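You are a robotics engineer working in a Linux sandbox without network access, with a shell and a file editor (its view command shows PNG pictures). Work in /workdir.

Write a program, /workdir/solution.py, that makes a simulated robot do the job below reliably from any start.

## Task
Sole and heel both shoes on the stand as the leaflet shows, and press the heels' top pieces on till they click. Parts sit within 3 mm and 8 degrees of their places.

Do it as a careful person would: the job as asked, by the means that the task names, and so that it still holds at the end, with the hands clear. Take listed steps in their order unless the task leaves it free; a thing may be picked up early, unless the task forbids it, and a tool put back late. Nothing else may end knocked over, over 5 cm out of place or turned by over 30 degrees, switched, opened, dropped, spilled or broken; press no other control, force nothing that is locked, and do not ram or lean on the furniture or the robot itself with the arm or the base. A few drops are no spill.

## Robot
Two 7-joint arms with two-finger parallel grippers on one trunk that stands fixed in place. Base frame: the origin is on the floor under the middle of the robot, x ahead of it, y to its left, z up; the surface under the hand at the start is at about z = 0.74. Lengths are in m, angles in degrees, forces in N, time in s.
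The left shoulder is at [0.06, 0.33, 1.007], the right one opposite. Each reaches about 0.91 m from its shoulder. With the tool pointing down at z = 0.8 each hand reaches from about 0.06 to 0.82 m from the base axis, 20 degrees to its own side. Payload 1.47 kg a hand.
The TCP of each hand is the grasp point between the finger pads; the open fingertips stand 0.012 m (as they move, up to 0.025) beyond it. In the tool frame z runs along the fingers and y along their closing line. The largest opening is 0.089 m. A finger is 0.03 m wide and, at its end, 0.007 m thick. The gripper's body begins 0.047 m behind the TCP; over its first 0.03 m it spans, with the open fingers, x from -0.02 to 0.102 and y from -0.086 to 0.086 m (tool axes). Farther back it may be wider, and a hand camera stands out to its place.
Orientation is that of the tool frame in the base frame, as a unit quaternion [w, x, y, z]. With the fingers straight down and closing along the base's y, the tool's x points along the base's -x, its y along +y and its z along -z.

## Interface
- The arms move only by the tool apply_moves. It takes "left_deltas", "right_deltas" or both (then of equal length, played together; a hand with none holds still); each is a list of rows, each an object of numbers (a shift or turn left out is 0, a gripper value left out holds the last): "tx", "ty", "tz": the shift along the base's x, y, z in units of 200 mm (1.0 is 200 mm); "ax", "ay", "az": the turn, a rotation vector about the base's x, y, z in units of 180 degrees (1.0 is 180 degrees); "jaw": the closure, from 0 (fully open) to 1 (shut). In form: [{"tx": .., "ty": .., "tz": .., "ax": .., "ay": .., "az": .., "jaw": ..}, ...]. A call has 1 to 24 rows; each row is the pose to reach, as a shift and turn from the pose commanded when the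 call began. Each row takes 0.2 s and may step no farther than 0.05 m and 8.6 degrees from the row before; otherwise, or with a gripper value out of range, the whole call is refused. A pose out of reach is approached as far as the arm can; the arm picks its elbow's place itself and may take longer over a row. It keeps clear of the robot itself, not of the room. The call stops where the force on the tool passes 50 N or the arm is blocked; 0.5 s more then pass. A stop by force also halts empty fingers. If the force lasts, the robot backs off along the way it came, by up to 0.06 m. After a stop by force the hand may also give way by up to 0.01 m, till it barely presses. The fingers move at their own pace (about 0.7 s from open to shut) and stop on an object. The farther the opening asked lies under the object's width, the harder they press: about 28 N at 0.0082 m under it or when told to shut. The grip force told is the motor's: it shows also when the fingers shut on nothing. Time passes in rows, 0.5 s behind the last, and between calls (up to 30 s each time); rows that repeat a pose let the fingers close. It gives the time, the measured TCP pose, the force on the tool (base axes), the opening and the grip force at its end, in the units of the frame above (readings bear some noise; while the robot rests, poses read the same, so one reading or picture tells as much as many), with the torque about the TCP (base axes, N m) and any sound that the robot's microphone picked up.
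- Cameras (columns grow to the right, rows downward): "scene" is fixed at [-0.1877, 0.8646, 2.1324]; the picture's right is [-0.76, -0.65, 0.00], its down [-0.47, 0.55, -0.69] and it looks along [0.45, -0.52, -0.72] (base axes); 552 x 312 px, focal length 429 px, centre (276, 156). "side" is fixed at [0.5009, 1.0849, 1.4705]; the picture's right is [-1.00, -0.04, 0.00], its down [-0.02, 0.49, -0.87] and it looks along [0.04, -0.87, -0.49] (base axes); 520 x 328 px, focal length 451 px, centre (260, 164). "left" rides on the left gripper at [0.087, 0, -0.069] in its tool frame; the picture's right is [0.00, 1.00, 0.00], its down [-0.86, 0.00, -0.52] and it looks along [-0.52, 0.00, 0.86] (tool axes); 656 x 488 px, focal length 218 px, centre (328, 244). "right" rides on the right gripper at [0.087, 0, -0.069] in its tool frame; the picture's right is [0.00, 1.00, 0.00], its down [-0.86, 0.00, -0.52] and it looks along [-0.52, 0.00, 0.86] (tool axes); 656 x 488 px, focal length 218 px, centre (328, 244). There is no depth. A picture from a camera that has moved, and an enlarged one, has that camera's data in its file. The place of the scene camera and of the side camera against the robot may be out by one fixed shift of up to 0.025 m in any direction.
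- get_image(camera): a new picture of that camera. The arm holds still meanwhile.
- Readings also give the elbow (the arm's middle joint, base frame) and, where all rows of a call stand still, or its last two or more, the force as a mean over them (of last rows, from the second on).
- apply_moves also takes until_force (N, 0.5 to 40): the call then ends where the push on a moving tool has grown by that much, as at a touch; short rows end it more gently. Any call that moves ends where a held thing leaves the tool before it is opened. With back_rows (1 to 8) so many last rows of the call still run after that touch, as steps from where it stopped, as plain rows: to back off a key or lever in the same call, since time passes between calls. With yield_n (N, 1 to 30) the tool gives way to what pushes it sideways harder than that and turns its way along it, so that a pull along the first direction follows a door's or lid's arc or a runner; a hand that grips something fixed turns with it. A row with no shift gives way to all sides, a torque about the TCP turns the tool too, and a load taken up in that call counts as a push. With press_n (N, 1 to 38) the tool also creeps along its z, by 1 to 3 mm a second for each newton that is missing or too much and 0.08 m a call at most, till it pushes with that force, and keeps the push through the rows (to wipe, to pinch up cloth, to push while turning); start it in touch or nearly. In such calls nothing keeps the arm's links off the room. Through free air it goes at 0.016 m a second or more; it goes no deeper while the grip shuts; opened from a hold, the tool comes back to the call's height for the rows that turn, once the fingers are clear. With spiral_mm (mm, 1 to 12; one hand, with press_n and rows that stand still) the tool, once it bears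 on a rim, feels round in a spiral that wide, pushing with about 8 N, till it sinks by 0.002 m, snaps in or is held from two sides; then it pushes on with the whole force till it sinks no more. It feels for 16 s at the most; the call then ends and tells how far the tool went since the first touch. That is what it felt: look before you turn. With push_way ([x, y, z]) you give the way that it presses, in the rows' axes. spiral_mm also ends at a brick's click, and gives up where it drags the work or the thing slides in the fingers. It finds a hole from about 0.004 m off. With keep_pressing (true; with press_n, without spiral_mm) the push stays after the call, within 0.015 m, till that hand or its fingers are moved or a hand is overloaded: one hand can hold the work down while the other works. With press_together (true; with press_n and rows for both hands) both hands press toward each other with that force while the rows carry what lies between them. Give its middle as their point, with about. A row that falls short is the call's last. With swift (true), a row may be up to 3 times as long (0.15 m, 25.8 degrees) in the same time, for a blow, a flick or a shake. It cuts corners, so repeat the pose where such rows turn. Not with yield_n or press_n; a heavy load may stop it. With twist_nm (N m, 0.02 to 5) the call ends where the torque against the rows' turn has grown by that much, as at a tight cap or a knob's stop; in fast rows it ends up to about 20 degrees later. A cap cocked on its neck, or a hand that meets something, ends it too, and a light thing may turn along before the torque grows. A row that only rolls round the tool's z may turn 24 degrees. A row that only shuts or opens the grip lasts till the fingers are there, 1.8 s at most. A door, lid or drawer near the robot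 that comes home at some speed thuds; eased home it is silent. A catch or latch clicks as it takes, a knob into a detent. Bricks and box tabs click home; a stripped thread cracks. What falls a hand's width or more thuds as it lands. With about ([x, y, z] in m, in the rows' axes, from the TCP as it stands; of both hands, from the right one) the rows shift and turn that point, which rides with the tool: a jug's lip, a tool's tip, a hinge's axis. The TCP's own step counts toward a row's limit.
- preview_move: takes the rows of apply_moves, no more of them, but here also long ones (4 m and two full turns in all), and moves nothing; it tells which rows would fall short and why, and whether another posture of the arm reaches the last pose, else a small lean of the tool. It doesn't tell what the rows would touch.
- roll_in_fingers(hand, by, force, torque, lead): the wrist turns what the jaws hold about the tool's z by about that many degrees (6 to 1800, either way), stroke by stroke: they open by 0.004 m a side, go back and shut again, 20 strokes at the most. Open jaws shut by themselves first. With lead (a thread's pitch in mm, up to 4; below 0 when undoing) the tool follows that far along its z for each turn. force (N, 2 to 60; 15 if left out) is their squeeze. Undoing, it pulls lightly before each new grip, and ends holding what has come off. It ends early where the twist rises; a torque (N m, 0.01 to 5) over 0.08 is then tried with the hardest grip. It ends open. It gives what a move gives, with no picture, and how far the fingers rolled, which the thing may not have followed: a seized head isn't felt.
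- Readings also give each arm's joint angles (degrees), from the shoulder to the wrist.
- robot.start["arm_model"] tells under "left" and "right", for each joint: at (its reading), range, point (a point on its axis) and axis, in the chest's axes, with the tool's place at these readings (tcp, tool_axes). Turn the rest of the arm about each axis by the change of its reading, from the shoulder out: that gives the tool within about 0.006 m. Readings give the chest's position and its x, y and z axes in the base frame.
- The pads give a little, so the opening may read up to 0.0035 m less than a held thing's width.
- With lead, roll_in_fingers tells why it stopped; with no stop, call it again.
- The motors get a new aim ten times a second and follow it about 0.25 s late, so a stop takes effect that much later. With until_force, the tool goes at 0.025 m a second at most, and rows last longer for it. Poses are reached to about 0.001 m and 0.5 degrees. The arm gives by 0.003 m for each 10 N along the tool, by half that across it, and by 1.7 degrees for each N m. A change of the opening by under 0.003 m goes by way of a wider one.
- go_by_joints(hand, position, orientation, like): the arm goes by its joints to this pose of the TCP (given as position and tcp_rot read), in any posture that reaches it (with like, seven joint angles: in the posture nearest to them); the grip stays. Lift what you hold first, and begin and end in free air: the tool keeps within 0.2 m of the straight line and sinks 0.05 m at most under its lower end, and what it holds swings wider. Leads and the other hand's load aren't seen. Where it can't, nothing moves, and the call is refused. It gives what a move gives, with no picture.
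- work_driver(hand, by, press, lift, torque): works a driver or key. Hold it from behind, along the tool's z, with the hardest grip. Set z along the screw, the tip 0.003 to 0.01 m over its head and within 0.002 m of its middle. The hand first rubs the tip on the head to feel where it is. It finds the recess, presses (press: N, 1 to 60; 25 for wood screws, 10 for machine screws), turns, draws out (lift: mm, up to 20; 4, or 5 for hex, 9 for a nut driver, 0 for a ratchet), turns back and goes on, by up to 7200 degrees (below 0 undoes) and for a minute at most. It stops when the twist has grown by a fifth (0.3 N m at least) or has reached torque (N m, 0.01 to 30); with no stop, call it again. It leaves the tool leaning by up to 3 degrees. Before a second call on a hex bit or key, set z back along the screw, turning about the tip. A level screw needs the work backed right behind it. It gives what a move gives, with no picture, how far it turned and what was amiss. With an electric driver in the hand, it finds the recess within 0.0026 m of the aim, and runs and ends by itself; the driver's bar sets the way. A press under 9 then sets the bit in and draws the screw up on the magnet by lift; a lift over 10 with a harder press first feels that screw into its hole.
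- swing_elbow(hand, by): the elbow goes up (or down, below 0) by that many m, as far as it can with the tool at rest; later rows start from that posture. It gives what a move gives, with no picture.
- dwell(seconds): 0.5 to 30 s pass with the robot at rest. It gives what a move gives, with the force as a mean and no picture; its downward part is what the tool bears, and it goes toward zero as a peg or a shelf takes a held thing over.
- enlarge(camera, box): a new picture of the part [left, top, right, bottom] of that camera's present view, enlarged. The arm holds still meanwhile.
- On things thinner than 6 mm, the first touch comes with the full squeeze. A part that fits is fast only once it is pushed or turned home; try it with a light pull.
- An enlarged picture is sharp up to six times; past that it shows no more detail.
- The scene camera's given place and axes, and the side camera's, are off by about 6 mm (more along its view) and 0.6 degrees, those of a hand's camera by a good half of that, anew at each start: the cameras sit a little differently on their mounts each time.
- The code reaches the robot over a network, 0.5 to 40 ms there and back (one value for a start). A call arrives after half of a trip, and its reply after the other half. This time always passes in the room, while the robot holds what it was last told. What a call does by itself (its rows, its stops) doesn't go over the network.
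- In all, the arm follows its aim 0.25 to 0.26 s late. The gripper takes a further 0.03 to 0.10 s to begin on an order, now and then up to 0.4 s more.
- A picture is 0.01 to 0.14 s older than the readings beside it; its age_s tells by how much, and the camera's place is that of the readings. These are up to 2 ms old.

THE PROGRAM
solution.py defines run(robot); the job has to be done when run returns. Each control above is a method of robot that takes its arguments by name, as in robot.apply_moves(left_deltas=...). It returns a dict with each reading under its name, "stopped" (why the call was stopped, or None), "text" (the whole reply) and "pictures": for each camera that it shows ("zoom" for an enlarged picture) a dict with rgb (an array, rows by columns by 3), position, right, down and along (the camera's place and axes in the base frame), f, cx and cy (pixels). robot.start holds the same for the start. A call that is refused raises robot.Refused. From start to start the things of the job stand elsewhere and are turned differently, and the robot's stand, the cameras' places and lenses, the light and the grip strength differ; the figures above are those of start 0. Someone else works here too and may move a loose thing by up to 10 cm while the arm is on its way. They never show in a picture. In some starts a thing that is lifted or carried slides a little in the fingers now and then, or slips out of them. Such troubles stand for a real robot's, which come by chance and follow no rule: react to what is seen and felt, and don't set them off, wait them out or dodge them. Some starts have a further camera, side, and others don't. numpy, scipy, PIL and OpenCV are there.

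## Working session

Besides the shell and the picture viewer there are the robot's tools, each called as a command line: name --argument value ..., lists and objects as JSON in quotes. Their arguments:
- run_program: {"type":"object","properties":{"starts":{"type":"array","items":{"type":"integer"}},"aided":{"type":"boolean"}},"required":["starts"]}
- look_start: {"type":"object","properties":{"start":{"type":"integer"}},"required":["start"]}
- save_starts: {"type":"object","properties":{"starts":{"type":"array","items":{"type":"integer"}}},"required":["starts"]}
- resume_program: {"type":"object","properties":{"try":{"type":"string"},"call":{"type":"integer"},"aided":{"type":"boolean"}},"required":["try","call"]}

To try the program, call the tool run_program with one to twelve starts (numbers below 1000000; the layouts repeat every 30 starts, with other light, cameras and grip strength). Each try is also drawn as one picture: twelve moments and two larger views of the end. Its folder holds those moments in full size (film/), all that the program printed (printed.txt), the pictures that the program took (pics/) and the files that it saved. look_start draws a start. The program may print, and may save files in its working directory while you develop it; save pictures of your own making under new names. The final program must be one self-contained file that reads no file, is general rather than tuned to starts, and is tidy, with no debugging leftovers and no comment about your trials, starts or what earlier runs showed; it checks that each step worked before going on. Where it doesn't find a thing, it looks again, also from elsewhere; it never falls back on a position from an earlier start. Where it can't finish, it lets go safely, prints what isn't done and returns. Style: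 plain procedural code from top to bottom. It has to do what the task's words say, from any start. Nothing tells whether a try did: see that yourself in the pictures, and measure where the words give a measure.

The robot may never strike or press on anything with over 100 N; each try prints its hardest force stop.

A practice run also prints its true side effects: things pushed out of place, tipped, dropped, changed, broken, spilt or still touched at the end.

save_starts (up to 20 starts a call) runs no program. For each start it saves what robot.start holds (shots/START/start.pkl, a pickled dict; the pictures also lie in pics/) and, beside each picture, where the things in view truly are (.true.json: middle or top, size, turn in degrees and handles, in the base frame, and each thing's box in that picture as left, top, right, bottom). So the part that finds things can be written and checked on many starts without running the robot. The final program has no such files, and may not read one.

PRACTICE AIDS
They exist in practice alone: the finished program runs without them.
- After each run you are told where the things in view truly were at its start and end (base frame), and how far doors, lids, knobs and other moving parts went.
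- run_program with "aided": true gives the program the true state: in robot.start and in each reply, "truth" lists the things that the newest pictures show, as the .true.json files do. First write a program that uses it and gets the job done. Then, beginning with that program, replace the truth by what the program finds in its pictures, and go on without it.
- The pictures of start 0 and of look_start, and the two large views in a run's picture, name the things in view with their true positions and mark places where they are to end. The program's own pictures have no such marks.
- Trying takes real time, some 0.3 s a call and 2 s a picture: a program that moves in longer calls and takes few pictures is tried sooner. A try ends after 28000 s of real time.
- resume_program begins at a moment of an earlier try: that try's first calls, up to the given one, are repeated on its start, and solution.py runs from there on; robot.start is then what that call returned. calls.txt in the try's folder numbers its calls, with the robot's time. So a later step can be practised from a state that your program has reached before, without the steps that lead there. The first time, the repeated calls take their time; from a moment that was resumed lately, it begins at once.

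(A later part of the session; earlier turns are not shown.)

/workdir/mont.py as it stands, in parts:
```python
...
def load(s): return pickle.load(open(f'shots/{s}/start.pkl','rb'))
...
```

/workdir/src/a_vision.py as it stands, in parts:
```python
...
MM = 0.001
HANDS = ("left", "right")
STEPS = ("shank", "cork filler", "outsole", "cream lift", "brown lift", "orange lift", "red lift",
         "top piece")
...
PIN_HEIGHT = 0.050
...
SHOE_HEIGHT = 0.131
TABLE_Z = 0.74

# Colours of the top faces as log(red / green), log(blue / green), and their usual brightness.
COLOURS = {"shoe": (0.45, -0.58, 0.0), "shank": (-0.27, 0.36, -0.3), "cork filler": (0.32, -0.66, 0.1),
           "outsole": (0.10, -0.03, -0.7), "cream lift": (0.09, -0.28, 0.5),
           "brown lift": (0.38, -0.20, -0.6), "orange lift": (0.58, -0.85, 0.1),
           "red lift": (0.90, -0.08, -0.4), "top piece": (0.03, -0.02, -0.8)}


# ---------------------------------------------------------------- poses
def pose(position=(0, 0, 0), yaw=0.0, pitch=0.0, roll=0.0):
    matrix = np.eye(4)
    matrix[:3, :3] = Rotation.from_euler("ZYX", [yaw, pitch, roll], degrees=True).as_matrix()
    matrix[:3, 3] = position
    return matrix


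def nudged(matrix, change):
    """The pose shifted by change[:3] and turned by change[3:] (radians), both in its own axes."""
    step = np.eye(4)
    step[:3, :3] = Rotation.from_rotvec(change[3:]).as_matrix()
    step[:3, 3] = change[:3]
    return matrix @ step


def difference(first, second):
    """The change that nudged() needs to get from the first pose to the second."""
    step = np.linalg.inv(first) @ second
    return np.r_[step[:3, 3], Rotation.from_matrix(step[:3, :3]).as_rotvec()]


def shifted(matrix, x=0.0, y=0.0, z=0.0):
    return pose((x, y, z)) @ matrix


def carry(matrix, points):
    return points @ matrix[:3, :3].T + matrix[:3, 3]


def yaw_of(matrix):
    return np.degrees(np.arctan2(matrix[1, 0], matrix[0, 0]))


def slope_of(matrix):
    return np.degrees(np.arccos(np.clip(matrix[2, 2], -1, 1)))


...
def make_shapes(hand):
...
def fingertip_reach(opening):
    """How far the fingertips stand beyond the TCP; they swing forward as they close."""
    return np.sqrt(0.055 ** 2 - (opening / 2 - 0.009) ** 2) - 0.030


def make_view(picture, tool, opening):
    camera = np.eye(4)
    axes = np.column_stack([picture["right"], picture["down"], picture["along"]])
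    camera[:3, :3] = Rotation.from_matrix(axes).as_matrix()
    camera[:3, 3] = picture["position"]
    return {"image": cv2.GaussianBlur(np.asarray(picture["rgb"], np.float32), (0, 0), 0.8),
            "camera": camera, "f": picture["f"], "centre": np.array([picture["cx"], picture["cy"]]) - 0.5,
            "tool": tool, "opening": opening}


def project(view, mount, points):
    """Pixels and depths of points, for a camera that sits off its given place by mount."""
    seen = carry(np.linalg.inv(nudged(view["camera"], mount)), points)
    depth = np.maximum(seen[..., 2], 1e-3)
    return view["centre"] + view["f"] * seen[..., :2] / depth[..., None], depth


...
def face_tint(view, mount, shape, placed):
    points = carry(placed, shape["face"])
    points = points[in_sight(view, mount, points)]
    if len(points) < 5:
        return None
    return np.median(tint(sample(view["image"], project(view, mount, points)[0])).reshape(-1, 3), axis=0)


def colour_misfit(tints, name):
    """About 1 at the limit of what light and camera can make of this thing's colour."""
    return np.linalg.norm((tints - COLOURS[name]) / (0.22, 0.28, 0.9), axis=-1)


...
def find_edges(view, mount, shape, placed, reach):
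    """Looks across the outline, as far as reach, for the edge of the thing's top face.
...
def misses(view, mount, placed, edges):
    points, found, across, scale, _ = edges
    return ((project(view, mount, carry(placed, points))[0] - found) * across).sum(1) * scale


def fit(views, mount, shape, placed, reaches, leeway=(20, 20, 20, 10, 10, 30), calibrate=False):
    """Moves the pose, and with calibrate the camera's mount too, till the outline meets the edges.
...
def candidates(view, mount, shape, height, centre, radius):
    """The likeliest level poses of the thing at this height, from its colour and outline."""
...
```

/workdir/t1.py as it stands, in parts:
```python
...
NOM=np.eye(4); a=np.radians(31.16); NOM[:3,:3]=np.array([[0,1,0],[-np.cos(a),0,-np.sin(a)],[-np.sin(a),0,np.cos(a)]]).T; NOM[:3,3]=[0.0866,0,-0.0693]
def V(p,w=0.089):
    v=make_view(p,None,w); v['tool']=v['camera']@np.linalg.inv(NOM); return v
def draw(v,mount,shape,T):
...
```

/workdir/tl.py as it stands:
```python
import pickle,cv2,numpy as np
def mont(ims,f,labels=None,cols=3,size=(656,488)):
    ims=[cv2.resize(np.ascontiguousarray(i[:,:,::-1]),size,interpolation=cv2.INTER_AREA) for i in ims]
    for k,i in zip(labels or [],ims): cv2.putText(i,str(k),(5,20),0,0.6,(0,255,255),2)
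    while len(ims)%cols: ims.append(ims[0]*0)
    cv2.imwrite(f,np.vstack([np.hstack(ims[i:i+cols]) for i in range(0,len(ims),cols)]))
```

```bash
cd /workdir; cat > src/b_robot.py <<'E'


# ---------------------------------------------------------------- moving

def command(arm, control, **arguments):
    arm["job"]["reading"] = getattr(arm["job"]["robot"], control)(**arguments)
    return arm["job"]["reading"]


def read(arm, name):
    return arm["job"]["reading"][arm["hand"] + "_" + name]


def tool_of(arm):
    w, x, y, z = read(arm, "tcp_rot")
    tool = pose(read(arm, "position"))
    tool[:3, :3] = Rotation.from_quat([x, y, z, w]).as_matrix()
    return tool


def pointing(position, yaw=0.0, lean=0.0, roll=0.0):
    """The tool pointing down with its camera ahead; lean swings the fingertips forward."""
    return pose(position, yaw, -lean, 180 + roll)


def stretch(arm, tool):
    """The distance from the shoulder to the wrist at this pose of the tool."""
    wrist = tool[:3, 3] - 0.247 * tool[:3, 2] - arm["shoulder"]
    along = wrist @ tool[:3, 2]
    return np.hypot(along, np.sqrt(wrist @ wrist - along ** 2) - 0.076)


def within_reach(arm, tool):
    while stretch(arm, tool) > EASY_STRETCH:
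        way = arm["shoulder"][:2] - tool[:2, 3]
        tool = shifted(tool, *(0.004 * way / np.linalg.norm(way)))
    return tool


def jaw_for(opening):
    return float(np.clip(1 - opening / FULL_OPENING, 0, 1))


def move(arm, goal, opening=None, speed=0.15, **options):
    """One straight move that starts and ends softly. Gives why it was stopped, or None."""
    start = tool_of(arm)
    shift = goal[:3, 3] - start[:3, 3]
    turn = Rotation.from_matrix(goal[:3, :3] @ start[:3, :3].T).as_rotvec(degrees=True)
    if np.linalg.norm(turn) > 110 or np.linalg.norm(shift) > 0.6:
        middle = nudged(start, difference(start, goal) / 2)
        return move(arm, middle, opening, speed, **options) or move(arm, goal, opening, speed, **options)
    count = int(min(max(np.linalg.norm(shift) / (0.2 * speed), np.linalg.norm(turn) / 5.5) + 2, 22))
    shares = np.arange(1, count + 1) / count
    if "until_force" not in options:
        shares = np.r_[shares ** 2 * (3 - 2 * shares), 1]
    rows = [dict(zip(("tx", "ty", "tz", "ax", "ay", "az"), (share * np.r_[shift / 0.2, turn / 180]).tolist()))
            for share in shares]
    if opening is not None:
        rows[0]["jaw"] = jaw_for(opening)
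    return command(arm, "apply_moves", **{arm["hand"] + "_deltas": rows}, **options)["stopped"]


def settle(arm, goal, opening=None):
    """Moves till the tool is at the goal to a fraction of a millimetre."""
    for _ in range(4):
        if move(arm, goal, opening, speed=0.08):
            return False
        error = difference(tool_of(arm), goal)
        if np.linalg.norm(error[:3]) < 0.3 * MM and np.linalg.norm(error[3:]) < np.radians(0.25):
            break
        opening = None
    return np.linalg.norm(error[:3]) < 1.5 * MM


def set_fingers(arm, opening):
    command(arm, "apply_moves", **{arm["hand"] + "_deltas": [{"jaw": jaw_for(opening)}] * 2})


def travel(arm, goal, opening=None):
    """Goes to the goal by way of a height at which the hand and its load clear the heel pins."""
    start = tool_of(arm)
    height = arm["welt"] + PIN_HEIGHT + 0.06
    stops = [goal]
    if np.linalg.norm(goal[:2, 3] - start[:2, 3]) > 0.04:
        stops = [within_reach(arm, shifted(end, z=height - end[2, 3])) for end in (start, goal)
                 if end[2, 3] < height - 0.005] + stops
    for stop in stops:
        stopped = move(arm, stop, opening)
        if stopped:
            return stopped
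        opening = None
    return None


def turn_camera_ahead(arm):
    """Rolls the hand so that its camera is on the far side, where the wrist joint has most room."""
    sense = np.sign(arm["job"]["robot"].start["arm_model"][arm["hand"]]["axis"][6][2])
    turn = min(-yaw_of(tool_of(arm)) + np.array([-360, 0, 360]),
               key=lambda angle: abs(read(arm, "joint angles")[6] + sense * angle))
    count = int(abs(turn) / 18) + 1
    command(arm, "apply_moves",
            **{arm["hand"] + "_deltas": [{"az": turn / 180 * (i + 1) / count} for i in range(count)]})


def park(arm):
    travel(arm, pointing((0.50, arm["shoulder"][1], arm["welt"] + 0.15), lean=5))


# ---------------------------------------------------------------- looking

def look(arm, points=None, margin=0.0):
    """A picture from the hand's camera, enlarged round the given points if there are any."""
    hand, whole = arm["hand"], arm["job"]["robot"].start["pictures"][arm["hand"]]
    if points is None:
        picture = command(arm, "get_image", camera=hand)["pictures"][hand]
    else:
        size = np.array(whole["rgb"].shape[1::-1])
        view = {"camera": tool_of(arm) @ arm["camera"], "f": whole["f"], "centre": (whole["cx"], whole["cy"])}
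        pixels, depth = project(view, arm["mount"], points)
        border = (margin * whole["f"] / depth)[:, None]
        low, high = (pixels - border).min(0).clip(0, size), (pixels + border).max(0).clip(0, size)
        half = size * np.clip(((high - low) / size).max(), 0.2, 0.95) / 2
        middle = np.clip((low + high) / 2, half, size - half)
        box = np.round(np.r_[middle - half, middle + half]).astype(int).tolist()
        picture = command(arm, "enlarge", camera=hand, box=box)["pictures"]["zoom"]
    return make_view(picture, tool_of(arm), read(arm, "grip_width"))


def look_at(arm, shape, placed, margin):
    return look(arm, carry(placed, shape["rim"]), margin)


def search(arm, view, shape, heights, centre, radius):
    """The pose of the thing as this picture shows it, or None."""
    for height in heights:
        found = []
        for guess, _ in candidates(view, arm["mount"], shape, height, centre, radius):
            placed, _, (share,) = fit([view], arm["mount"], shape, guess, (6, 4, 3, 2, 1, 1),
                                      leeway=(20, 20, 10, 3, 3, 20))
            if share > 0.6 and is_coloured_as(arm, view, shape, placed):
                found.append((share, placed))
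        if found:
            return max(found, key=lambda item: item[0])[1]
    return None


def is_coloured_as(arm, view, shape, placed):
    tints = face_tint(view, arm["mount"], shape, placed)
    return tints is not None and colour_misfit(tints, shape["name"]) < 1.1


def survey(arm, x, y):
    travel(arm, within_reach(arm, pointing((x, y * np.sign(arm["shoulder"][1]), TABLE_Z + 0.33), lean=25)),
           FULL_OPENING)
    return look(arm)


def find_shoe(arm):
    """Finds this hand's shoe, and the camera's true place on the hand from several views of it."""
    shoe = arm["shapes"]["shoe"]
    for x, y in SURVEYS:
        arm["overview"] = survey(arm, x, y)
        heights = arm["welt"] + np.array([0, 0.02, -0.02])
        placed = search(arm, arm["overview"], shoe, heights, (0.58, 0.0), 0.25)
        if placed is None:
            continue
        views = []
        for yaw, lean, roll, back in CALIBRATION_VIEWS:
            tool = placed @ pointing((0.07, 0, 0), yaw, lean, roll)
            move(arm, within_reach(arm, nudged(tool, np.array([-0.035, 0, -back, 0, 0, 0]))))
            views.append(look_at(arm, shoe, placed, 0.015))
        placed, mount, shares = fit(views, arm["mount"], shoe, pose(placed[:3, 3], yaw_of(placed)),
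                                    (8, 8, 5, 3, 2, 1, 1, 0.7), (20, 20, 20, 0.05, 0.05, 30), calibrate=True)
        note("shoe", placed, np.round(mount[:3] / MM, 2), np.round(np.degrees(mount[3:]), 2), np.round(shares, 2))
        if sorted(shares)[1] > 0.55:
            arm.update(shoe=placed, mount=mount, welt=placed[2, 3])
            return True
    return False


def find_part(arm, shape, near=None):
    """Looks for a part: from where the hand is, then over the table from several places."""
    heights = arm["welt"] - SHOE_HEIGHT + shape["thickness"] + np.array([0.012, 0.0])
    if near is not None:
        placed = search(arm, look(arm), shape, heights, near[:2, 3], 0.13)
        if placed is not None:
            return placed
    for x, y in SURVEYS:
        arm["overview"] = survey(arm, x, y)
        placed = search(arm, arm["overview"], shape, heights, arm["overview"]["camera"][:2, 3] + (0.06, 0), 0.28)
        if placed is not None:
            return placed
    return None


# ---------------------------------------------------------------- picking and placing

def grip_on(shape, lean):
    """The tool's pose in the part's frame, with the fingertips just short of its underside."""
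    short = (3.0 if shape["name"] in STEPS[:2] else 1.5) * MM
    tips = pointing((0.015 * np.sin(np.radians(lean)), 0,
                     short - shape["thickness"] + 0.015 * np.sin(np.radians(abs(lean)))), lean=lean)
    return nudged(tips, np.array([0, 0, -fingertip_reach(width_of(shape)), 0, 0, 0]))


def width_of(shape):
    return np.ptp(shape["rim"][np.abs(shape["rim"][:, 0]) < 0.015, 1])


def choose_lean(arm, shape, placed):
    """Far parts are taken with the hand leaning back, for reach and to keep off the leaflet."""
    seat = arm["shoe"] @ shape["seat"]
    least = np.interp(np.linalg.norm(placed[:2, 3] - arm["shoulder"][:2]), (0.52, 0.62), (0, 18))
    leans = np.arange(least * np.cos(np.radians(yaw_of(placed))), 31, 2.0)
    needs = [max(stretch(arm, shifted(place @ grip_on(shape, lean), z=0.04)) for place in (placed, seat))
             for lean in leans]
    return leans[np.argmin(np.maximum(needs, EASY_STRETCH))]


def upright(arm, shape, placed):
    """The shank is the same from both ends: take the end that points the shoe's way."""
    if shape["name"] == "shank" and placed[:3, 0] @ arm["shoe"][:3, 0] < 0:
        return placed @ pose(yaw=180)
    return placed


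def measure(arm, views, shape, guess):
    """The exact pose of a part that lies near the guess, or None if a view doesn't bear it out."""
    placed, _, shares = fit(views, arm["mount"], shape, guess, (4, 3, 2, 1, 0.7))
    if slope_of(placed) < 3:
        placed, _, shares = fit(views, arm["mount"], shape, pose(placed[:3, 3], yaw_of(placed)), (1, 0.7, 0.7),
                                leeway=(20, 20, 20, 0.1, 0.1, 30))
    note("measure", placed, np.round(shares, 2))
    return placed if min(shares) > 0.6 and is_coloured_as(arm, views[-1], shape, placed) else None


def pick(arm, shape, placed):
    """Takes up the part that was seen at this pose. Gives its pose in the tool's frame, or None."""
    placed = upright(arm, shape, placed)
    grip, width = grip_on(shape, choose_lean(arm, shape, placed)), width_of(shape)
    if travel(arm, within_reach(arm, shifted(placed @ grip, z=0.10)), FULL_OPENING):
        return None
    views = [look_at(arm, shape, placed, 0.015)]
    placed = measure(arm, views, shape, placed)
    if placed is None or move(arm, shifted(placed @ grip, z=0.035)):
        return None
    views.append(look_at(arm, shape, placed, 0.008))
    placed = measure(arm, views, shape, placed)
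    if placed is None or not settle(arm, shifted(placed @ grip, z=0.016), width + 0.012):
        return None
    stopped = move(arm, placed @ grip, until_force=5)
    note("down", stopped, difference(placed @ grip, tool_of(arm))[:3] / MM, read(arm, "grip_width"))
    if not stopped:
        set_fingers(arm, 0)
    held = np.linalg.inv(tool_of(arm)) @ placed
    note("grip", width, read(arm, "grip_width"), read(arm, "finger_force"), read(arm, "contact_force"))
    if stopped or abs(read(arm, "grip_width") - width) > 0.005:
        set_fingers(arm, width + 0.012)
        held = None
    move(arm, shifted(tool_of(arm), z=0.03), speed=0.05)
    return held


def see_in_hand(arm, shape, held):
    """Measures how the part sits in the fingers."""
    view = look_at(arm, shape, tool_of(arm) @ held, 0.012)
    placed, _, (share,) = fit([view], arm["mount"], shape, view["tool"] @ held, (3, 2, 1, 0.7, 0.7),
                              leeway=(3, 2, 1, 1, 3, 5))
    change = difference(view["tool"] @ held, placed)
    note("in hand", np.round(change[:3] / MM, 2), np.round(np.degrees(change[3:]), 2), share, read(arm, "grip_width"))
    return np.linalg.inv(view["tool"]) @ placed if share > 0.6 else None


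def entry_height(shape):
    """How far over its seat the part's underside meets the pins, the pegs or the welt."""
    underside = shape["seat"][2, 3] - shape["thickness"]
    return {"shank": 0.007, "cork filler": 0.0}.get(shape["name"], PIN_HEIGHT) - underside


def place(arm, shape, held):
    seat = arm["shoe"] @ shape["seat"]
    entry = entry_height(shape)
    over = shifted(seat @ np.linalg.inv(held), z=PIN_HEIGHT + 0.03 - shape["seat"][2, 3] + shape["thickness"])
    note("travel", travel(arm, within_reach(arm, over)))
    held = see_in_hand(arm, shape, held)
    if held is None:
        return False
    goal = seat @ np.linalg.inv(held)
    ok = settle(arm, shifted(goal, z=entry + 0.005))
    note("over", ok, difference(shifted(seat, z=entry + 0.005), tool_of(arm) @ held)[:3] / MM, read(arm, "joint angles"))
    stopped = move(arm, shifted(goal, z=-0.001), until_force=8)
    note("set", stopped, difference(seat, tool_of(arm) @ held)[:3] / MM, read(arm, "contact_force"))
    set_fingers(arm, width_of(shape) + 0.012)
    move(arm, shifted(tool_of(arm), z=0.03), speed=0.05)
    return True


def check(arm, shape):
    seat = arm["shoe"] @ shape["seat"]
    tool = shifted(tool_of(arm), z=arm["welt"] + PIN_HEIGHT + 0.06 - tool_of(arm)[2, 3])
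    move(arm, within_reach(arm, tool), FULL_OPENING)
    placed = measure(arm, [look_at(arm, shape, seat, 0.012)], shape, seat)
    if placed is not None:
        change = difference(seat, placed)
        note("check", np.round(change[:3] / MM, 2), np.round(np.degrees(change[3:]), 2))
    return placed


def press(arm, shape):
    seat = arm["shoe"] @ shape["seat"]
    tool = seat @ pointing((0, 0, fingertip_reach(0)))
    settle(arm, shifted(tool, z=0.012), 0)
    note("touch", move(arm, shifted(tool, z=-0.003), until_force=4), difference(tool, tool_of(arm))[:3] / MM)
    for force in (15, 25, 35):
        reply = command(arm, "apply_moves", **{arm["hand"] + "_deltas": [{}] * 6}, press_n=force)
        note("press", force, difference(tool, tool_of(arm))[:3] / MM, read(arm, "contact_force"), reply["text"])
    move(arm, shifted(tool_of(arm), z=0.03), speed=0.05)


def make_arm(job, hand):
    arm = {"job": job, "hand": hand, "shapes": make_shapes(hand), "mount": np.zeros(6),
           "welt": TABLE_Z + SHOE_HEIGHT}
    start = job["robot"].start
    arm["shoulder"] = np.add(start["chest position"], start["arm_model"][hand]["point"][0])
    arm["camera"] = np.linalg.inv(tool_of(arm)) @ make_view(start["pictures"][hand], None, 0)["camera"]
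    return arm


def run(robot):
    job = {"robot": robot, "reading": robot.start}
    arms = [make_arm(job, hand) for hand in HANDS]
    for arm in arms:
        turn_camera_ahead(arm)
    park(arms[1])
    for arm in arms:
        if not find_shoe(arm):
            return
        park(arm)
    for name in STEPS:
        for arm in arms:
            shape = arm["shapes"][name]
            note("=====", arm["hand"], name)
            heights = arm["welt"] - SHOE_HEIGHT + shape["thickness"] + np.array([0.012, 0.0])
            placed = search(arm, arm["overview"], shape, heights, arm["overview"]["camera"][:2, 3] + (0.06, 0), 0.28)
            for _ in range(3):
                if placed is None:
                    placed = find_part(arm, shape)
                if placed is None:
                    return
                note("found", placed)
                held = pick(arm, shape, placed)
                if held is not None:
                    break
                placed = find_part(arm, shape, placed)
            if held is None or not place(arm, shape, held):
                return
            check(arm, shape)
            if name == "top piece":
                press(arm, shape)
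                check(arm, shape)
            park(arm)
E
python3 - <<'E'
s=open('/workdir/src/a_vision.py').read()
s=s.replace('''TABLE_Z = 0.74
''','''TABLE_Z = 0.74

FULL_OPENING = 0.089
EASY_STRETCH = 0.62
# Places from which to look over the table: x, and y toward the hand's own side.
SURVEYS = ((0.50, 0.22), (0.52, 0.40), (0.50, 0.08), (0.38, 0.25), (0.62, 0.30))
# Views of the shoe that calibrate a camera: the tool's yaw, lean and roll, and its distance.
CALIBRATION_VIEWS = ((0, 32, 0, 0.14), (55, 18, 0, 0.13), (0, 5, 0, 0.12), (-55, 18, 0, 0.13), (0, 20, 0, 0.22))
''')
open('/workdir/src/a_vision.py','w').write(s)
E
cat > src/z_dev.py <<'E'


import pickle as _pickle, time as _time
_LOG = []
_STATE = {"n": 0, "t": 0}


def note(*items):
    out = []
    for item in items:
        if isinstance(item, np.ndarray) and item.shape == (4, 4):
            e = Rotation.from_matrix(item[:3, :3]).as_euler("ZYX", degrees=True)
            out.append("[%.1f %.1f %.1f | %.1f %.1f %.1f]" % (*(item[:3, 3] * 1000), *e))
        elif isinstance(item, np.ndarray):
            out.append(str(np.round(item, 2).tolist()))
        elif isinstance(item, float):
            out.append("%.4g" % item)
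        else:
            out.append(str(item))
    print("#%d %.0fs" % (_STATE["n"], _STATE["t"]), *out)
    _LOG.append(("note", _STATE["n"], items))


_command, _run = command, run


def command(arm, control, **arguments):
    reply = _command(arm, control, **arguments)
    _STATE["n"] += 1
    _STATE["t"] = reply.get("time_s", _STATE["t"])
    slim = {k: v for k, v in reply.items() if k != "pictures"}
    slim["pictures"] = {c: {k: (cv2.imencode(".png", v)[1] if k == "rgb" else v) for k, v in p.items()}
                        for c, p in reply.get("pictures", {}).items()}
    _LOG.append(("call", _STATE["n"], arm["hand"], control, arguments, slim))
    known = ("time_s", "left", "right", "chest")
    extra = [l for l in reply["text"].splitlines() if not l.startswith(known) and "times;" not in l and l != "taken"]
    if extra:
        note("TEXT", extra)
    return reply


def run(robot):
    try:
        _run(robot)
    finally:
        _pickle.dump(_LOG, open("log.pkl", "wb"))
        print("cpu", _time.process_time())
E
cat > mk.sh <<'E'
cd /workdir; cat src/a_vision.py src/b_robot.py src/z_dev.py > solution.py; python3 -c "import ast;ast.parse(open('solution.py').read())"
E
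sh mk.sh; python3 -c "
import pickle
P=pickle.load(open('runs/006_start6/pics.pkl','rb'))"
```

```text
(no output)
```

run_program --starts '[6]'

```text
start 6: the program crashed; ended at 11 s after 5 calls; force stops 0; side effects: none; picture: runs/008_start6/film.png
truly, at the start (base frame, m): blue shank middle [0.708, -0.517, 0.757], turned -10.0 degrees; right-foot cork filler middle [0.598, -0.499, 0.757], turned -10.0 degrees; right-foot treaded outsole middle [0.635, -0.319, 0.758], turned -10.0 degrees; cream heel lift middle [0.662, -0.427, 0.758], turned -10.0 degrees; brown heel lift middle [0.501, -0.4, 0.758], turned -10.0 degrees; orange heel lift middle [0.745, -0.442, 0.758], turned -10.0 degrees; red heel lift middle [0.584, -0.414, 0.758], turned -10.0 degrees; blue shank middle [0.793, 0.328, 0.757], turned 5.0 degrees; left-foot cork filler middle [0.682, 0.318, 0.757], turned 5.0 degrees; left-foot treaded outsole middle [0.705, 0.136, 0.758], turned 5.0 degrees; cream heel lift middle [0.659, 0.234, 0.758], turned 5.0 degrees; brown heel lift middle [0.823, 0.249, 0.758], turned 5.0 degrees; orange heel lift middle [0.579, 0.226, 0.758], turned 5.0 degrees; red heel lift middle [0.743, 0.242, 0.758], turned 5.0 degrees; black heel top piece middle [0.493, -0.48, 0.759], turned -10.0 degrees; black heel top piece middle [0.576, 0.308, 0.759], turned 5.0 degrees
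truly, at the end (base frame, m): blue shank middle [0.708, -0.517, 0.757], turned -10.0 degrees; right-foot cork filler middle [0.598, -0.499, 0.757], turned -10.0 degrees; right-foot treaded outsole middle [0.635, -0.319, 0.758], turned -10.0 degrees; cream heel lift middle [0.662, -0.427, 0.758], turned -10.0 degrees; brown heel lift middle [0.501, -0.4, 0.758], turned -10.0 degrees; orange heel lift middle [0.745, -0.442, 0.758], turned -10.0 degrees; red heel lift middle [0.584, -0.414, 0.758], turned -10.0 degrees; blue shank middle [0.793, 0.328, 0.757], turned 5.0 degrees; left-foot cork filler middle [0.682, 0.318, 0.757], turned 5.0 degrees; left-foot treaded outsole middle [0.705, 0.136, 0.758], turned 5.0 degrees; cream heel lift middle [0.659, 0.234, 0.758], turned 5.0 degrees; brown heel lift middle [0.823, 0.249, 0.758], turned 5.0 degrees; orange heel lift middle [0.579, 0.226, 0.758], turned 5.0 degrees; red heel lift middle [0.743, 0.242, 0.758], turned 5.0 degrees; black heel top piece middle [0.493, -0.48, 0.759], turned -10.0 degrees; black heel top piece middle [0.576, 0.308, 0.759], turned 5.0 degrees
cpu 1.29178178
Traceback (most recent call last):
  File "solution.py", line 776, in run
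    _run(robot)
    ~~~~^^^^^^^
  File "solution.py", line 707, in run
    if not find_shoe(arm):
           ~~~~~~~~~^^^^^
  File "solution.py", line 533, in find_shoe
    arm["overview"] = survey(arm, x, y)
                      ~~~~~~^^^^^^^^^^^
  File "solution.py", line 526, in survey
    return look(arm)
  File "solution.py", line 497, in look
    return make_view(picture, tool_of(arm), read(arm, "grip_width"))
                              ~~~~~~~^^^^^
  File "solution.py", line 386, in tool_of
    w, x, y, z = read(arm, "tcp_rot")
                 ~~~~^^^^^^^^^^^^^^^^
  File "solution.py", line 382, in read
    return arm["job"]["reading"][arm["hand"] + "_" + name]
           ~~~~~~~~~~~~~~~~~~~~~^^^^^^^^^^^^^^^^^^^^^^^^^^
KeyError: 'left_tcp_rot'
```

```bash
cd /workdir; python3 - <<'E'
s=open('src/a_vision.py').read()
s=s.replace('def make_view(picture, tool, opening):','def camera_of(picture):')
s=s.replace('''    camera[:3, 3] = picture["position"]
''','''    camera[:3, 3] = picture["position"]
    return camera


def make_view(picture, camera_on_tool, opening):
    camera = camera_of(picture)
''')
s=s.replace('"tool": tool, "opening"','"tool": camera @ np.linalg.inv(camera_on_tool), "opening"')
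open('src/a_vision.py','w').write(s)
s=open('src/b_robot.py').read()
s=s.replace('''    arm["job"]["reading"] = getattr(arm["job"]["robot"], control)(**arguments)
    return arm["job"]["reading"]
''','''    reply = getattr(arm["job"]["robot"], control)(**arguments)
    arm["job"]["reading"].update(reply)
    return reply
''')
s=s.replace('''    return make_view(picture, tool_of(arm), read(arm, "grip_width"))''','''    return make_view(picture, arm["camera"], read(arm, "grip_width"))''')
s=s.replace('make_view(start["pictures"][hand], None, 0)["camera"]','camera_of(start["pictures"][hand])')
s=s.replace('"reading": robot.start}','"reading": dict(robot.start)}')
open('src/b_robot.py','w').write(s)
s=open('t1.py').read()
s=s.replace("v=make_view(p,None,w); v['tool']=v['camera']@np.linalg.inv(NOM); return v","return make_view(p,NOM,w)")
open('t1.py','w').write(s)
E
sh mk.sh
```

```text
(no output)
```

run_program --starts '[6]'

```text
start 6: the program ran to its end; ended at 76 s after 44 calls; force stops 0; side effects: sole shank l is still touched; picture: runs/009_start6/film.png
truly, at the start (base frame, m): blue shank middle [0.708, -0.517, 0.757], turned -10.0 degrees; right-foot cork filler middle [0.598, -0.499, 0.757], turned -10.0 degrees; right-foot treaded outsole middle [0.635, -0.319, 0.758], turned -10.0 degrees; cream heel lift middle [0.662, -0.427, 0.758], turned -10.0 degrees; brown heel lift middle [0.501, -0.4, 0.758], turned -10.0 degrees; orange heel lift middle [0.745, -0.442, 0.758], turned -10.0 degrees; red heel lift middle [0.584, -0.414, 0.758], turned -10.0 degrees; blue shank middle [0.793, 0.328, 0.757], turned 5.0 degrees; left-foot cork filler middle [0.682, 0.318, 0.757], turned 5.0 degrees; left-foot treaded outsole middle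 [0.705, 0.136, 0.758], turned 5.0 degrees; cream heel lift middle [0.659, 0.234, 0.758], turned 5.0 degrees; brown heel lift middle [0.823, 0.249, 0.758], turned 5.0 degrees; orange heel lift middle [0.579, 0.226, 0.758], turned 5.0 degrees; red heel lift middle [0.743, 0.242, 0.758], turned 5.0 degrees; black heel top piece middle [0.493, -0.48, 0.759], turned -10.0 degrees; black heel top piece middle [0.576, 0.308, 0.759], turned 5.0 degrees
truly, at the end (base frame, m): blue shank middle [0.708, -0.517, 0.757], turned -10.0 degrees; right-foot cork filler middle [0.598, -0.499, 0.757], turned -10.0 degrees; right-foot treaded outsole middle [0.635, -0.319, 0.758], turned -10.0 degrees; cream heel lift middle [0.662, -0.427, 0.758], turned -10.0 degrees; brown heel lift middle [0.501, -0.4, 0.758], turned -10.0 degrees; orange heel lift middle [0.745, -0.442, 0.758], turned -10.0 degrees; red heel lift middle [0.584, -0.414, 0.758], turned -10.0 degrees; blue shank middle [0.663, -0.027, 0.948], turned -1.0 degrees; left-foot cork filler middle [0.682, 0.318, 0.757], turned 5.0 degrees; left-foot treaded outsole middle [0.705, 0.136, 0.758], turned 5.0 degrees; cream heel lift middle [0.659, 0.234, 0.758], turned 5.0 degrees; brown heel lift middle [0.823, 0.249, 0.758], turned 5.0 degrees; orange heel lift middle [0.579, 0.226, 0.758], turned 5.0 degrees; red heel lift middle [0.743, 0.242, 0.758], turned 5.0 degrees; black heel top piece middle [0.493, -0.48, 0.759], turned -10.0 degrees; black heel top piece middle [0.576, 0.308, 0.759], turned 5.0 degrees
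#15 29s shoe [589.8 -25.3 870.1 | 0.1 0.0 -0.0] [-2.97, -0.77, -6.57] [-0.25, -0.04, -0.08] [0.88, 0.89, 0.73, 0.83, 0.87]
#28 51s shoe [589.5 -145.1 871.7 | 0.1 -0.0 -0.0] [0.05, 3.34, -1.1] [-0.07, -0.24, 0.01] [0.85, 0.9, 0.88, 0.89, 0.94]
#29 54s ===== left shank
#29 54s found [794.6 329.2 756.0 | -174.3 -0.9 -0.0]
#32 60s measure [792.6 326.9 759.3 | 5.5 -0.0 -0.0] [1.0]
#34 61s measure [793.4 327.2 762.8 | 5.5 -3.2 1.7] [0.96, 0.85]
#39 67s down None [-0.27, -1.24, 0.8] 0.0266
#40 68s grip 0.015 0.0147 27.6 [0.5, -0.2, -0.2]
#43 76s travel None
#44 76s in hand [0.92, 1.3, -0.12] [-0.02, 0.02, -1.29] 0.4872 0.0147
cpu 8.442184904
```

```bash
cd /workdir; cat > lg.py <<'E'
import sys,time,json,pickle; sys.path.insert(0,'src')
import numpy as np, cv2
from tl import *
exec(open('src/a_vision.py').read())
def pp(T):
    e=Rotation.from_matrix(T[:3,:3]).as_euler('ZYX',degrees=True); return '%.1f %.1f %.1f | %.2f %.2f %.2f'%(*(T[:3,3]*1000),*e)
SH={h:make_shapes(h) for h in HANDS}
def toolr(r,h):
    w,x,y,z=r[h+'_tcp_rot']; T=pose(r[h+'_position']); T[:3,:3]=Rotation.from_quat([x,y,z,w]).as_matrix(); return T
def load(run):
    import glob
    d=glob.glob('runs/%03d_*'%run)[0]
    L=pickle.load(open(d+'/log.pkl','rb')); views={}; last={}; notes=[]; calls={}
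    cams={}
    for e in L:
        if e[0]=='note': notes.append(e[1:]); continue
        if e[0]=='cams': cams=e[1]; continue
        _,n,h,c,a,r=e; last.update(r); calls[n]=(h,c,a,r)
        for k,p in r['pictures'].items():
            p=dict(p); p['rgb']=cv2.imdecode(p['rgb'],1)
            cam=cams.get(h)
            if cam is None: cam=np.linalg.inv(toolr(last,h))@camera_of(p)
            v=make_view(p,cam,last[h+'_grip_width']); v['hand']=h; v['rgb']=p['rgb']; v['read']=toolr(last,h); views[n]=v
    return views,notes,calls
def draw(v,mount,shape,T,gain=1.2):
    im=np.clip(v['rgb']*gain,0,255).astype(np.uint8).copy()
    e=find_edges(v,mount,shape,T,MM)
    if e is None: return im
    m=misses(v,mount,T,e); uv=project(v,mount,carry(T,e[0]))[0]
    for p,a,w,s in zip(uv,m,e[4],e[3]): cv2.circle(im,(int(p[0]*16),int(p[1]*16)),20,(0,255,0) if w>0 and abs(a)<max(0.4e-3,.7*s) else (255,0,0) if w>0 else (0,0,255),-1,cv2.LINE_AA,4)
    return im
def mounts(notes):
    M=[n[1] for n in notes if isinstance(n[1][0],str) and n[1][0]=='shoe']
    return {h:(np.r_[m[2]*1e-3,np.radians(m[3])],m[1]) for h,m in zip(HANDS,M[-2:])}
E
cat > t3.py <<'E'
from lg import *
V,N,C=load(9); M=mounts(N)
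for n,v in V.items(): d=np.linalg.inv(v['read'])@v['camera']; print(n,v['hand'],pp(d),v['f'])
print(C[34][3]['pictures']['zoom']['age_s'])
ks=[7,9,11,13,15]; ims=[draw(V[k],M['left'][0],SH['left']['shoe'],M['left'][1]) for k in ks]
ims+=[V[k]['rgb'] for k in (5,32,34,44)]
mont(ims,'v/m1.png')
for n in range(33,44):
    h,c,a,r=C[n]
    if c=='apply_moves': print(n,r['time_s'],len(a[h+'_deltas']),{k:round(x*200,2) for k,x in a[h+'_deltas'][-1].items() if k[0]=='t'},r[h+'_position'],r[h+'_joint angles'])
E
python3 t3.py
```

```text
5 left 86.5 0.2 -69.0 | 89.94 0.05 -31.20 218.0
7 left 86.3 0.5 -69.1 | 89.98 -0.04 -31.14 370.7
9 left 86.2 0.1 -69.0 | 89.97 -0.05 -31.21 470.5
11 left 86.8 0.3 -69.0 | 89.96 -0.05 -31.17 359.4
13 left 86.8 0.2 -69.2 | 89.93 -0.01 -31.04 481.5
15 left 86.5 0.3 -68.9 | 89.90 -0.04 -31.08 454.7
18 right 86.3 0.3 -70.1 | 90.03 0.06 -31.20 218.0
20 right 86.7 -0.1 -70.3 | 89.93 0.04 -31.09 366.8
22 right 86.2 -0.3 -69.9 | 89.98 -0.05 -31.13 483.7
24 right 86.1 0.2 -69.8 | 90.05 0.10 -31.12 356.7
26 right 86.6 0.3 -69.9 | 90.00 0.06 -31.16 477.2
28 right 86.6 0.2 -69.9 | 89.99 -0.01 -31.20 452.6
32 left 86.3 0.3 -69.1 | 90.00 0.05 -31.16 1051.7
34 left 86.4 0.3 -69.2 | 90.08 -0.01 -31.08 922.8
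44 left 86.6 0.5 -68.9 | 90.08 0.02 -31.16 673.4
0.036
33 61.4 4 {'tx': -1.47, 'ty': -5.93, 'tz': -59.61} [0.7913, 0.3255, 0.8208] [-32.8, 65.8, 58.5, 70.6, -65.9, 56.5, 35.2]
35 62.9 4 {'tx': -2.31, 'ty': 0.53, 'tz': -16.8} [0.7873, 0.3248, 0.805] [-33.7, 64.6, 55.8, 75.8, -70.3, 51.1, 40.6]
36 64.0 3 {'tx': 1.69, 'ty': 1.23, 'tz': -1.0} [0.7892, 0.3247, 0.8037] [-33.3, 64.9, 55.7, 75.1, -70.2, 51.2, 40.4]
37 65.1 3 {'tx': -0.21, 'ty': 1.33, 'tz': 0.3} [0.7895, 0.3261, 0.8035] [-33.5, 65.1, 55.8, 75.1, -70.1, 51.0, 39.5]
38 66.2 3 {'tx': -0.51, 'ty': -0.07, 'tz': 0.5} [0.7889, 0.3268, 0.804] [-33.1, 64.9, 55.5, 74.8, -70.0, 51.7, 40.0]
39 67.3 2 {'tx': 0.09, 'ty': -0.77, 'tz': -16.0} [0.7889, 0.3273, 0.7872] [-33.0, 66.1, 54.3, 75.1, -70.9, 49.5, 40.7]
40 68.5 2 {} [0.7889, 0.3276, 0.787] [-33.0, 66.1, 54.3, 75.1, -70.9, 49.5, 40.7]
41 70.2 6 {'tx': 0.0, 'ty': 0.0, 'tz': 30.0} [0.7881, 0.325, 0.8177] [-33.5, 63.1, 55.7, 75.7, -68.5, 51.6, 39.7]
42 72.3 8 {'tx': 0.0, 'ty': 0.0, 'tz': 162.42} [0.7881, 0.3249, 0.9823] [-32.7, 53.6, 64.3, 65.8, -58.8, 68.1, 31.1]
43 75.8 15 {'tx': -129.35, 'ty': -352.55, 'tz': -1.84} [0.66, -0.0266, 0.9787] [-2.0, 50.9, 64.3, 68.6, -60.0, 75.2, 58.3]
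```

View /workdir/v/m1.png

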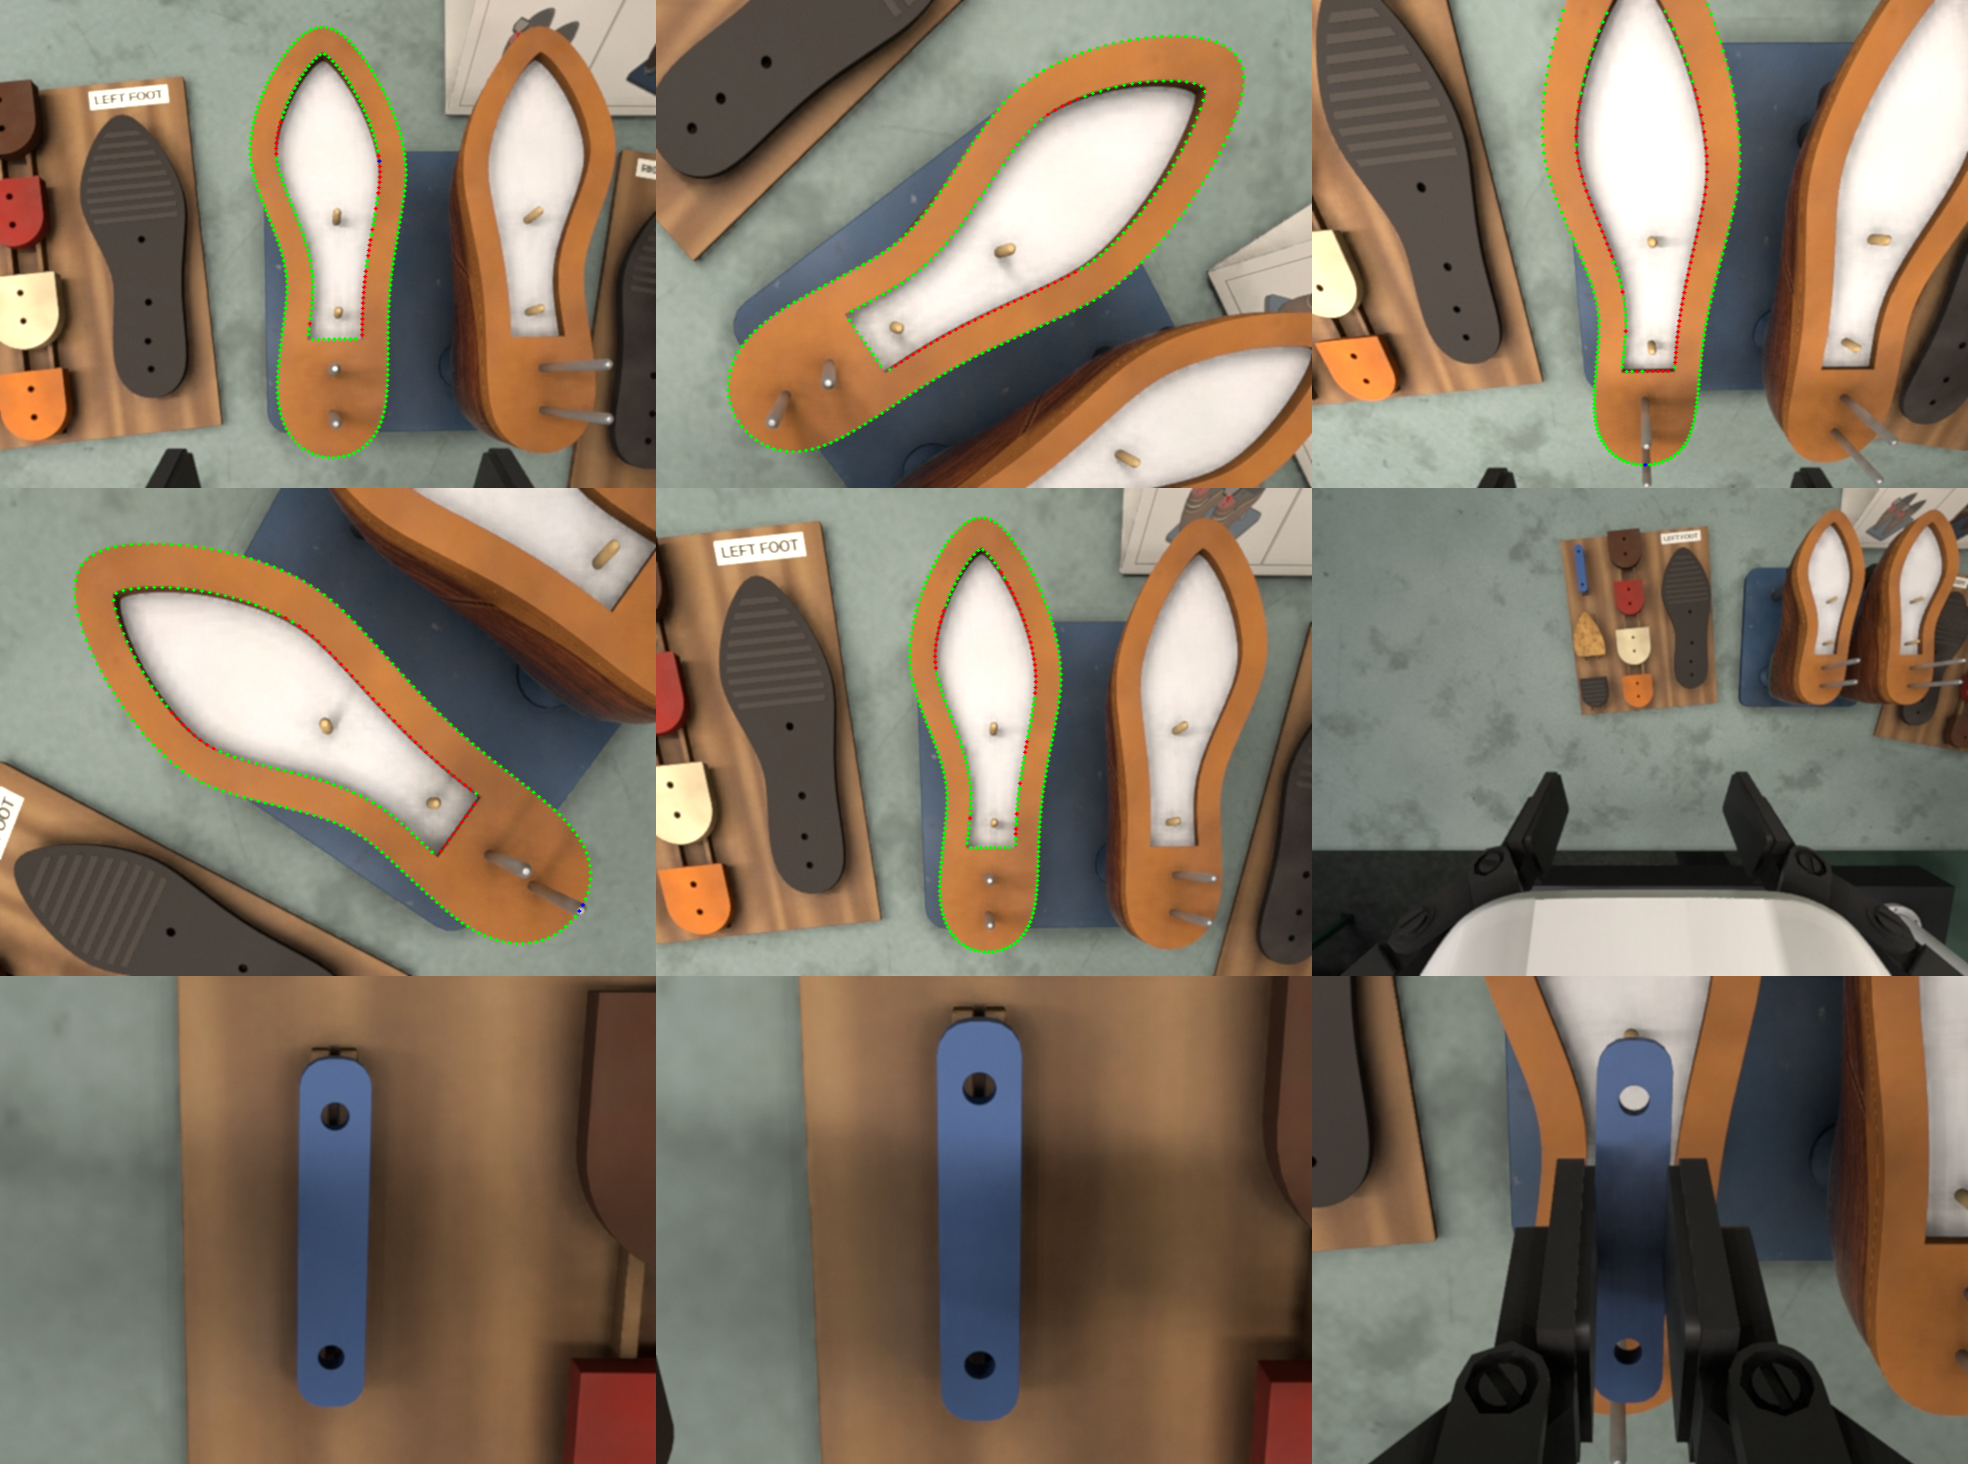

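```bash
cd /workdir; python3 - <<'E'
from lg import *
V,N,C=load(9)
for n in range(1,34):
    h,c,a,r=C[n]
    if c=='apply_moves': print(n,h,r['time_s'],len(a[h+'_deltas']),r[h+'_position'],r[h+'_joint angles'],r[h+'_elbow'])
E
cat src/a_vision.py src/b_robot.py > solution.py; cat >> solution.py <<'E'
def note(*a): pass
def run(robot):
    job = {"robot": robot, "reading": dict(robot.start)}
    arms = [make_arm(job, hand) for hand in HANDS]
    for arm in arms: turn_camera_ahead(arm)
    park(arms[1]); a=arms[0]
    def show(tag,goal):
        T=tool_of(a); d=difference(goal,T)
        print(tag,job['reading']['time_s'],np.round((T[:3,3]-goal[:3,3])*1000,1),np.round(np.degrees(d[3:]),2),read(a,'joint angles'),read(a,'contact_force'))
    def test(goal,**k):
        move(a,goal,**k); show('move ',goal)
        for i in range(2): command(a,'dwell',seconds=0.5); show('  dw ',goal)
    g=pointing((0.6,0.2,1.0),0,10); test(g)
    g=pointing((0.65,-0.03,0.98),0,15); test(g)
    print(command(a,'swing_elbow',hand='left',by=0.3)['text'].splitlines()[-1]); show('swing',g)
    for d in [(0,0,0),(0,.001,0),(0,0,0),(0,0,-.02),(0,0,0),(.001,0,0),(0,-.0005,0)]:
        print('d',d); test(shifted(g,*d),speed=0.08)
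    g=pointing((0.6,0.5,0.9),0,0); travel(a,g,0.05); 
    for w,lean in ((0.0,0),(0.06,0),(0.06,20)):
        g=pointing((0.6,0.5,0.78),0,lean); move(a,g,w); set_fingers(a,w)
        print(move(a,shifted(g,z=-0.03),until_force=3)); print('touch',w,lean,read(a,'grip_width'),read(a,'position'),read(a,'contact_force'),fingertip_reach(w))
        command(a,'dwell',seconds=0.5); print(read(a,'position'),read(a,'contact_force'))
        move(a,g)
    v=look(a); print(v['camera'][:3,3], tool_of(a)@np.array([0.0866,0,-0.0693,1]))
E
```

```text
1 left 3.1 11 [0.3954, 0.5494, 1.1278] [-31.1, -14.0, -1.7, 105.2, -0.5, 88.7, -33.0] [0.0407, 0.3225, 1.3061]
2 right 5.8 11 [0.3956, -0.24, 1.0459] [25.4, -25.8, -8.5, 128.4, -3.6, 77.4, 18.9] [-0.008, -0.3744, 1.2935]
3 right 7.7 7 [0.5002, -0.3298, 1.0224] [20.7, -12.0, -19.0, 121.0, -4.4, 65.3, 3.2] [0.0565, -0.3523, 1.3028]
4 left 11.0 14 [0.4978, 0.2195, 1.0684] [-21.5, -28.4, 32.7, 131.6, 13.7, 48.5, 4.5] [-0.0228, 0.2673, 1.2856]
6 left 16.2 12 [0.5582, -0.023, 0.9698] [-14.4, 22.9, 61.6, 108.5, -57.3, 48.0, 76.2] [0.2081, 0.3214, 1.2663]
8 left 19.4 13 [0.5837, -0.0583, 0.9799] [20.5, 47.6, 44.9, 56.0, -47.6, 92.8, 111.0] [0.2732, 0.2097, 1.1767]
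10 left 22.6 13 [0.6145, -0.0255, 0.983] [2.1, 48.7, 58.8, 62.6, -42.7, 84.4, 51.4] [0.2964, 0.2763, 1.1777]
12 left 25.7 13 [0.6193, 0.0356, 0.9796] [-31.2, 49.4, 80.1, 91.8, -47.5, 62.9, -2.2] [0.2851, 0.4005, 1.1897]
14 left 28.9 13 [0.5534, -0.023, 1.0637] [-15.7, 27.9, 71.6, 88.8, -43.1, 71.5, 60.9] [0.217, 0.3237, 1.2542]
16 left 33.0 14 [0.4999, 0.3309, 1.0193] [-94.2, 42.4, 114.0, 118.6, -41.0, 79.2, 32.4] [0.0925, 0.5153, 1.2403]
17 right 34.7 6 [0.5001, -0.217, 1.0703] [25.1, -23.1, -6.8, 131.0, -13.9, 48.5, 25.3] [0.0035, -0.3657, 1.2957]
19 right 38.7 7 [0.5587, -0.1503, 0.9701] [22.0, -4.4, -0.6, 132.8, -26.9, 24.1, 43.0] [0.0877, -0.3169, 1.3019]
21 right 41.9 13 [0.6201, -0.207, 0.9844] [16.5, 10.5, -9.2, 105.5, 19.1, 53.2, -57.2] [0.1644, -0.3078, 1.2837]
23 right 45.0 13 [0.6182, -0.1458, 0.9859] [29.4, 19.0, -12.8, 91.0, 3.5, 65.8, 15.7] [0.1901, -0.2691, 1.2675]
25 right 48.2 13 [0.6199, -0.0876, 0.9859] [47.5, 27.3, -23.6, 81.8, -7.2, 70.6, 83.6] [0.1934, -0.2131, 1.2467]
27 right 51.4 13 [0.5555, -0.1493, 1.0641] [44.7, -5.3, -21.2, 112.6, -11.3, 54.4, 28.4] [0.0902, -0.33, 1.303]
29 right 54.4 9 [0.5001, -0.3294, 1.0206] [38.8, -14.1, -35.2, 121.3, -9.3, 65.4, 7.2] [0.0545, -0.3726, 1.3029]
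30 left 58.1 12 [0.7913, 0.328, 0.9813] [-28.4, 56.7, 63.6, 56.7, -56.3, 74.2, 26.9] [0.3091, 0.411, 1.149]
31 left 59.9 6 [0.791, 0.3325, 0.8793] [-32.6, 62.0, 61.1, 67.0, -61.1, 63.3, 31.7] [0.312, 0.4362, 1.1187]
33 left 61.4 4 [0.7913, 0.3255, 0.8208] [-32.8, 65.8, 58.5, 70.6, -65.9, 56.5, 35.2] [0.3158, 0.4403, 1.1005]
```

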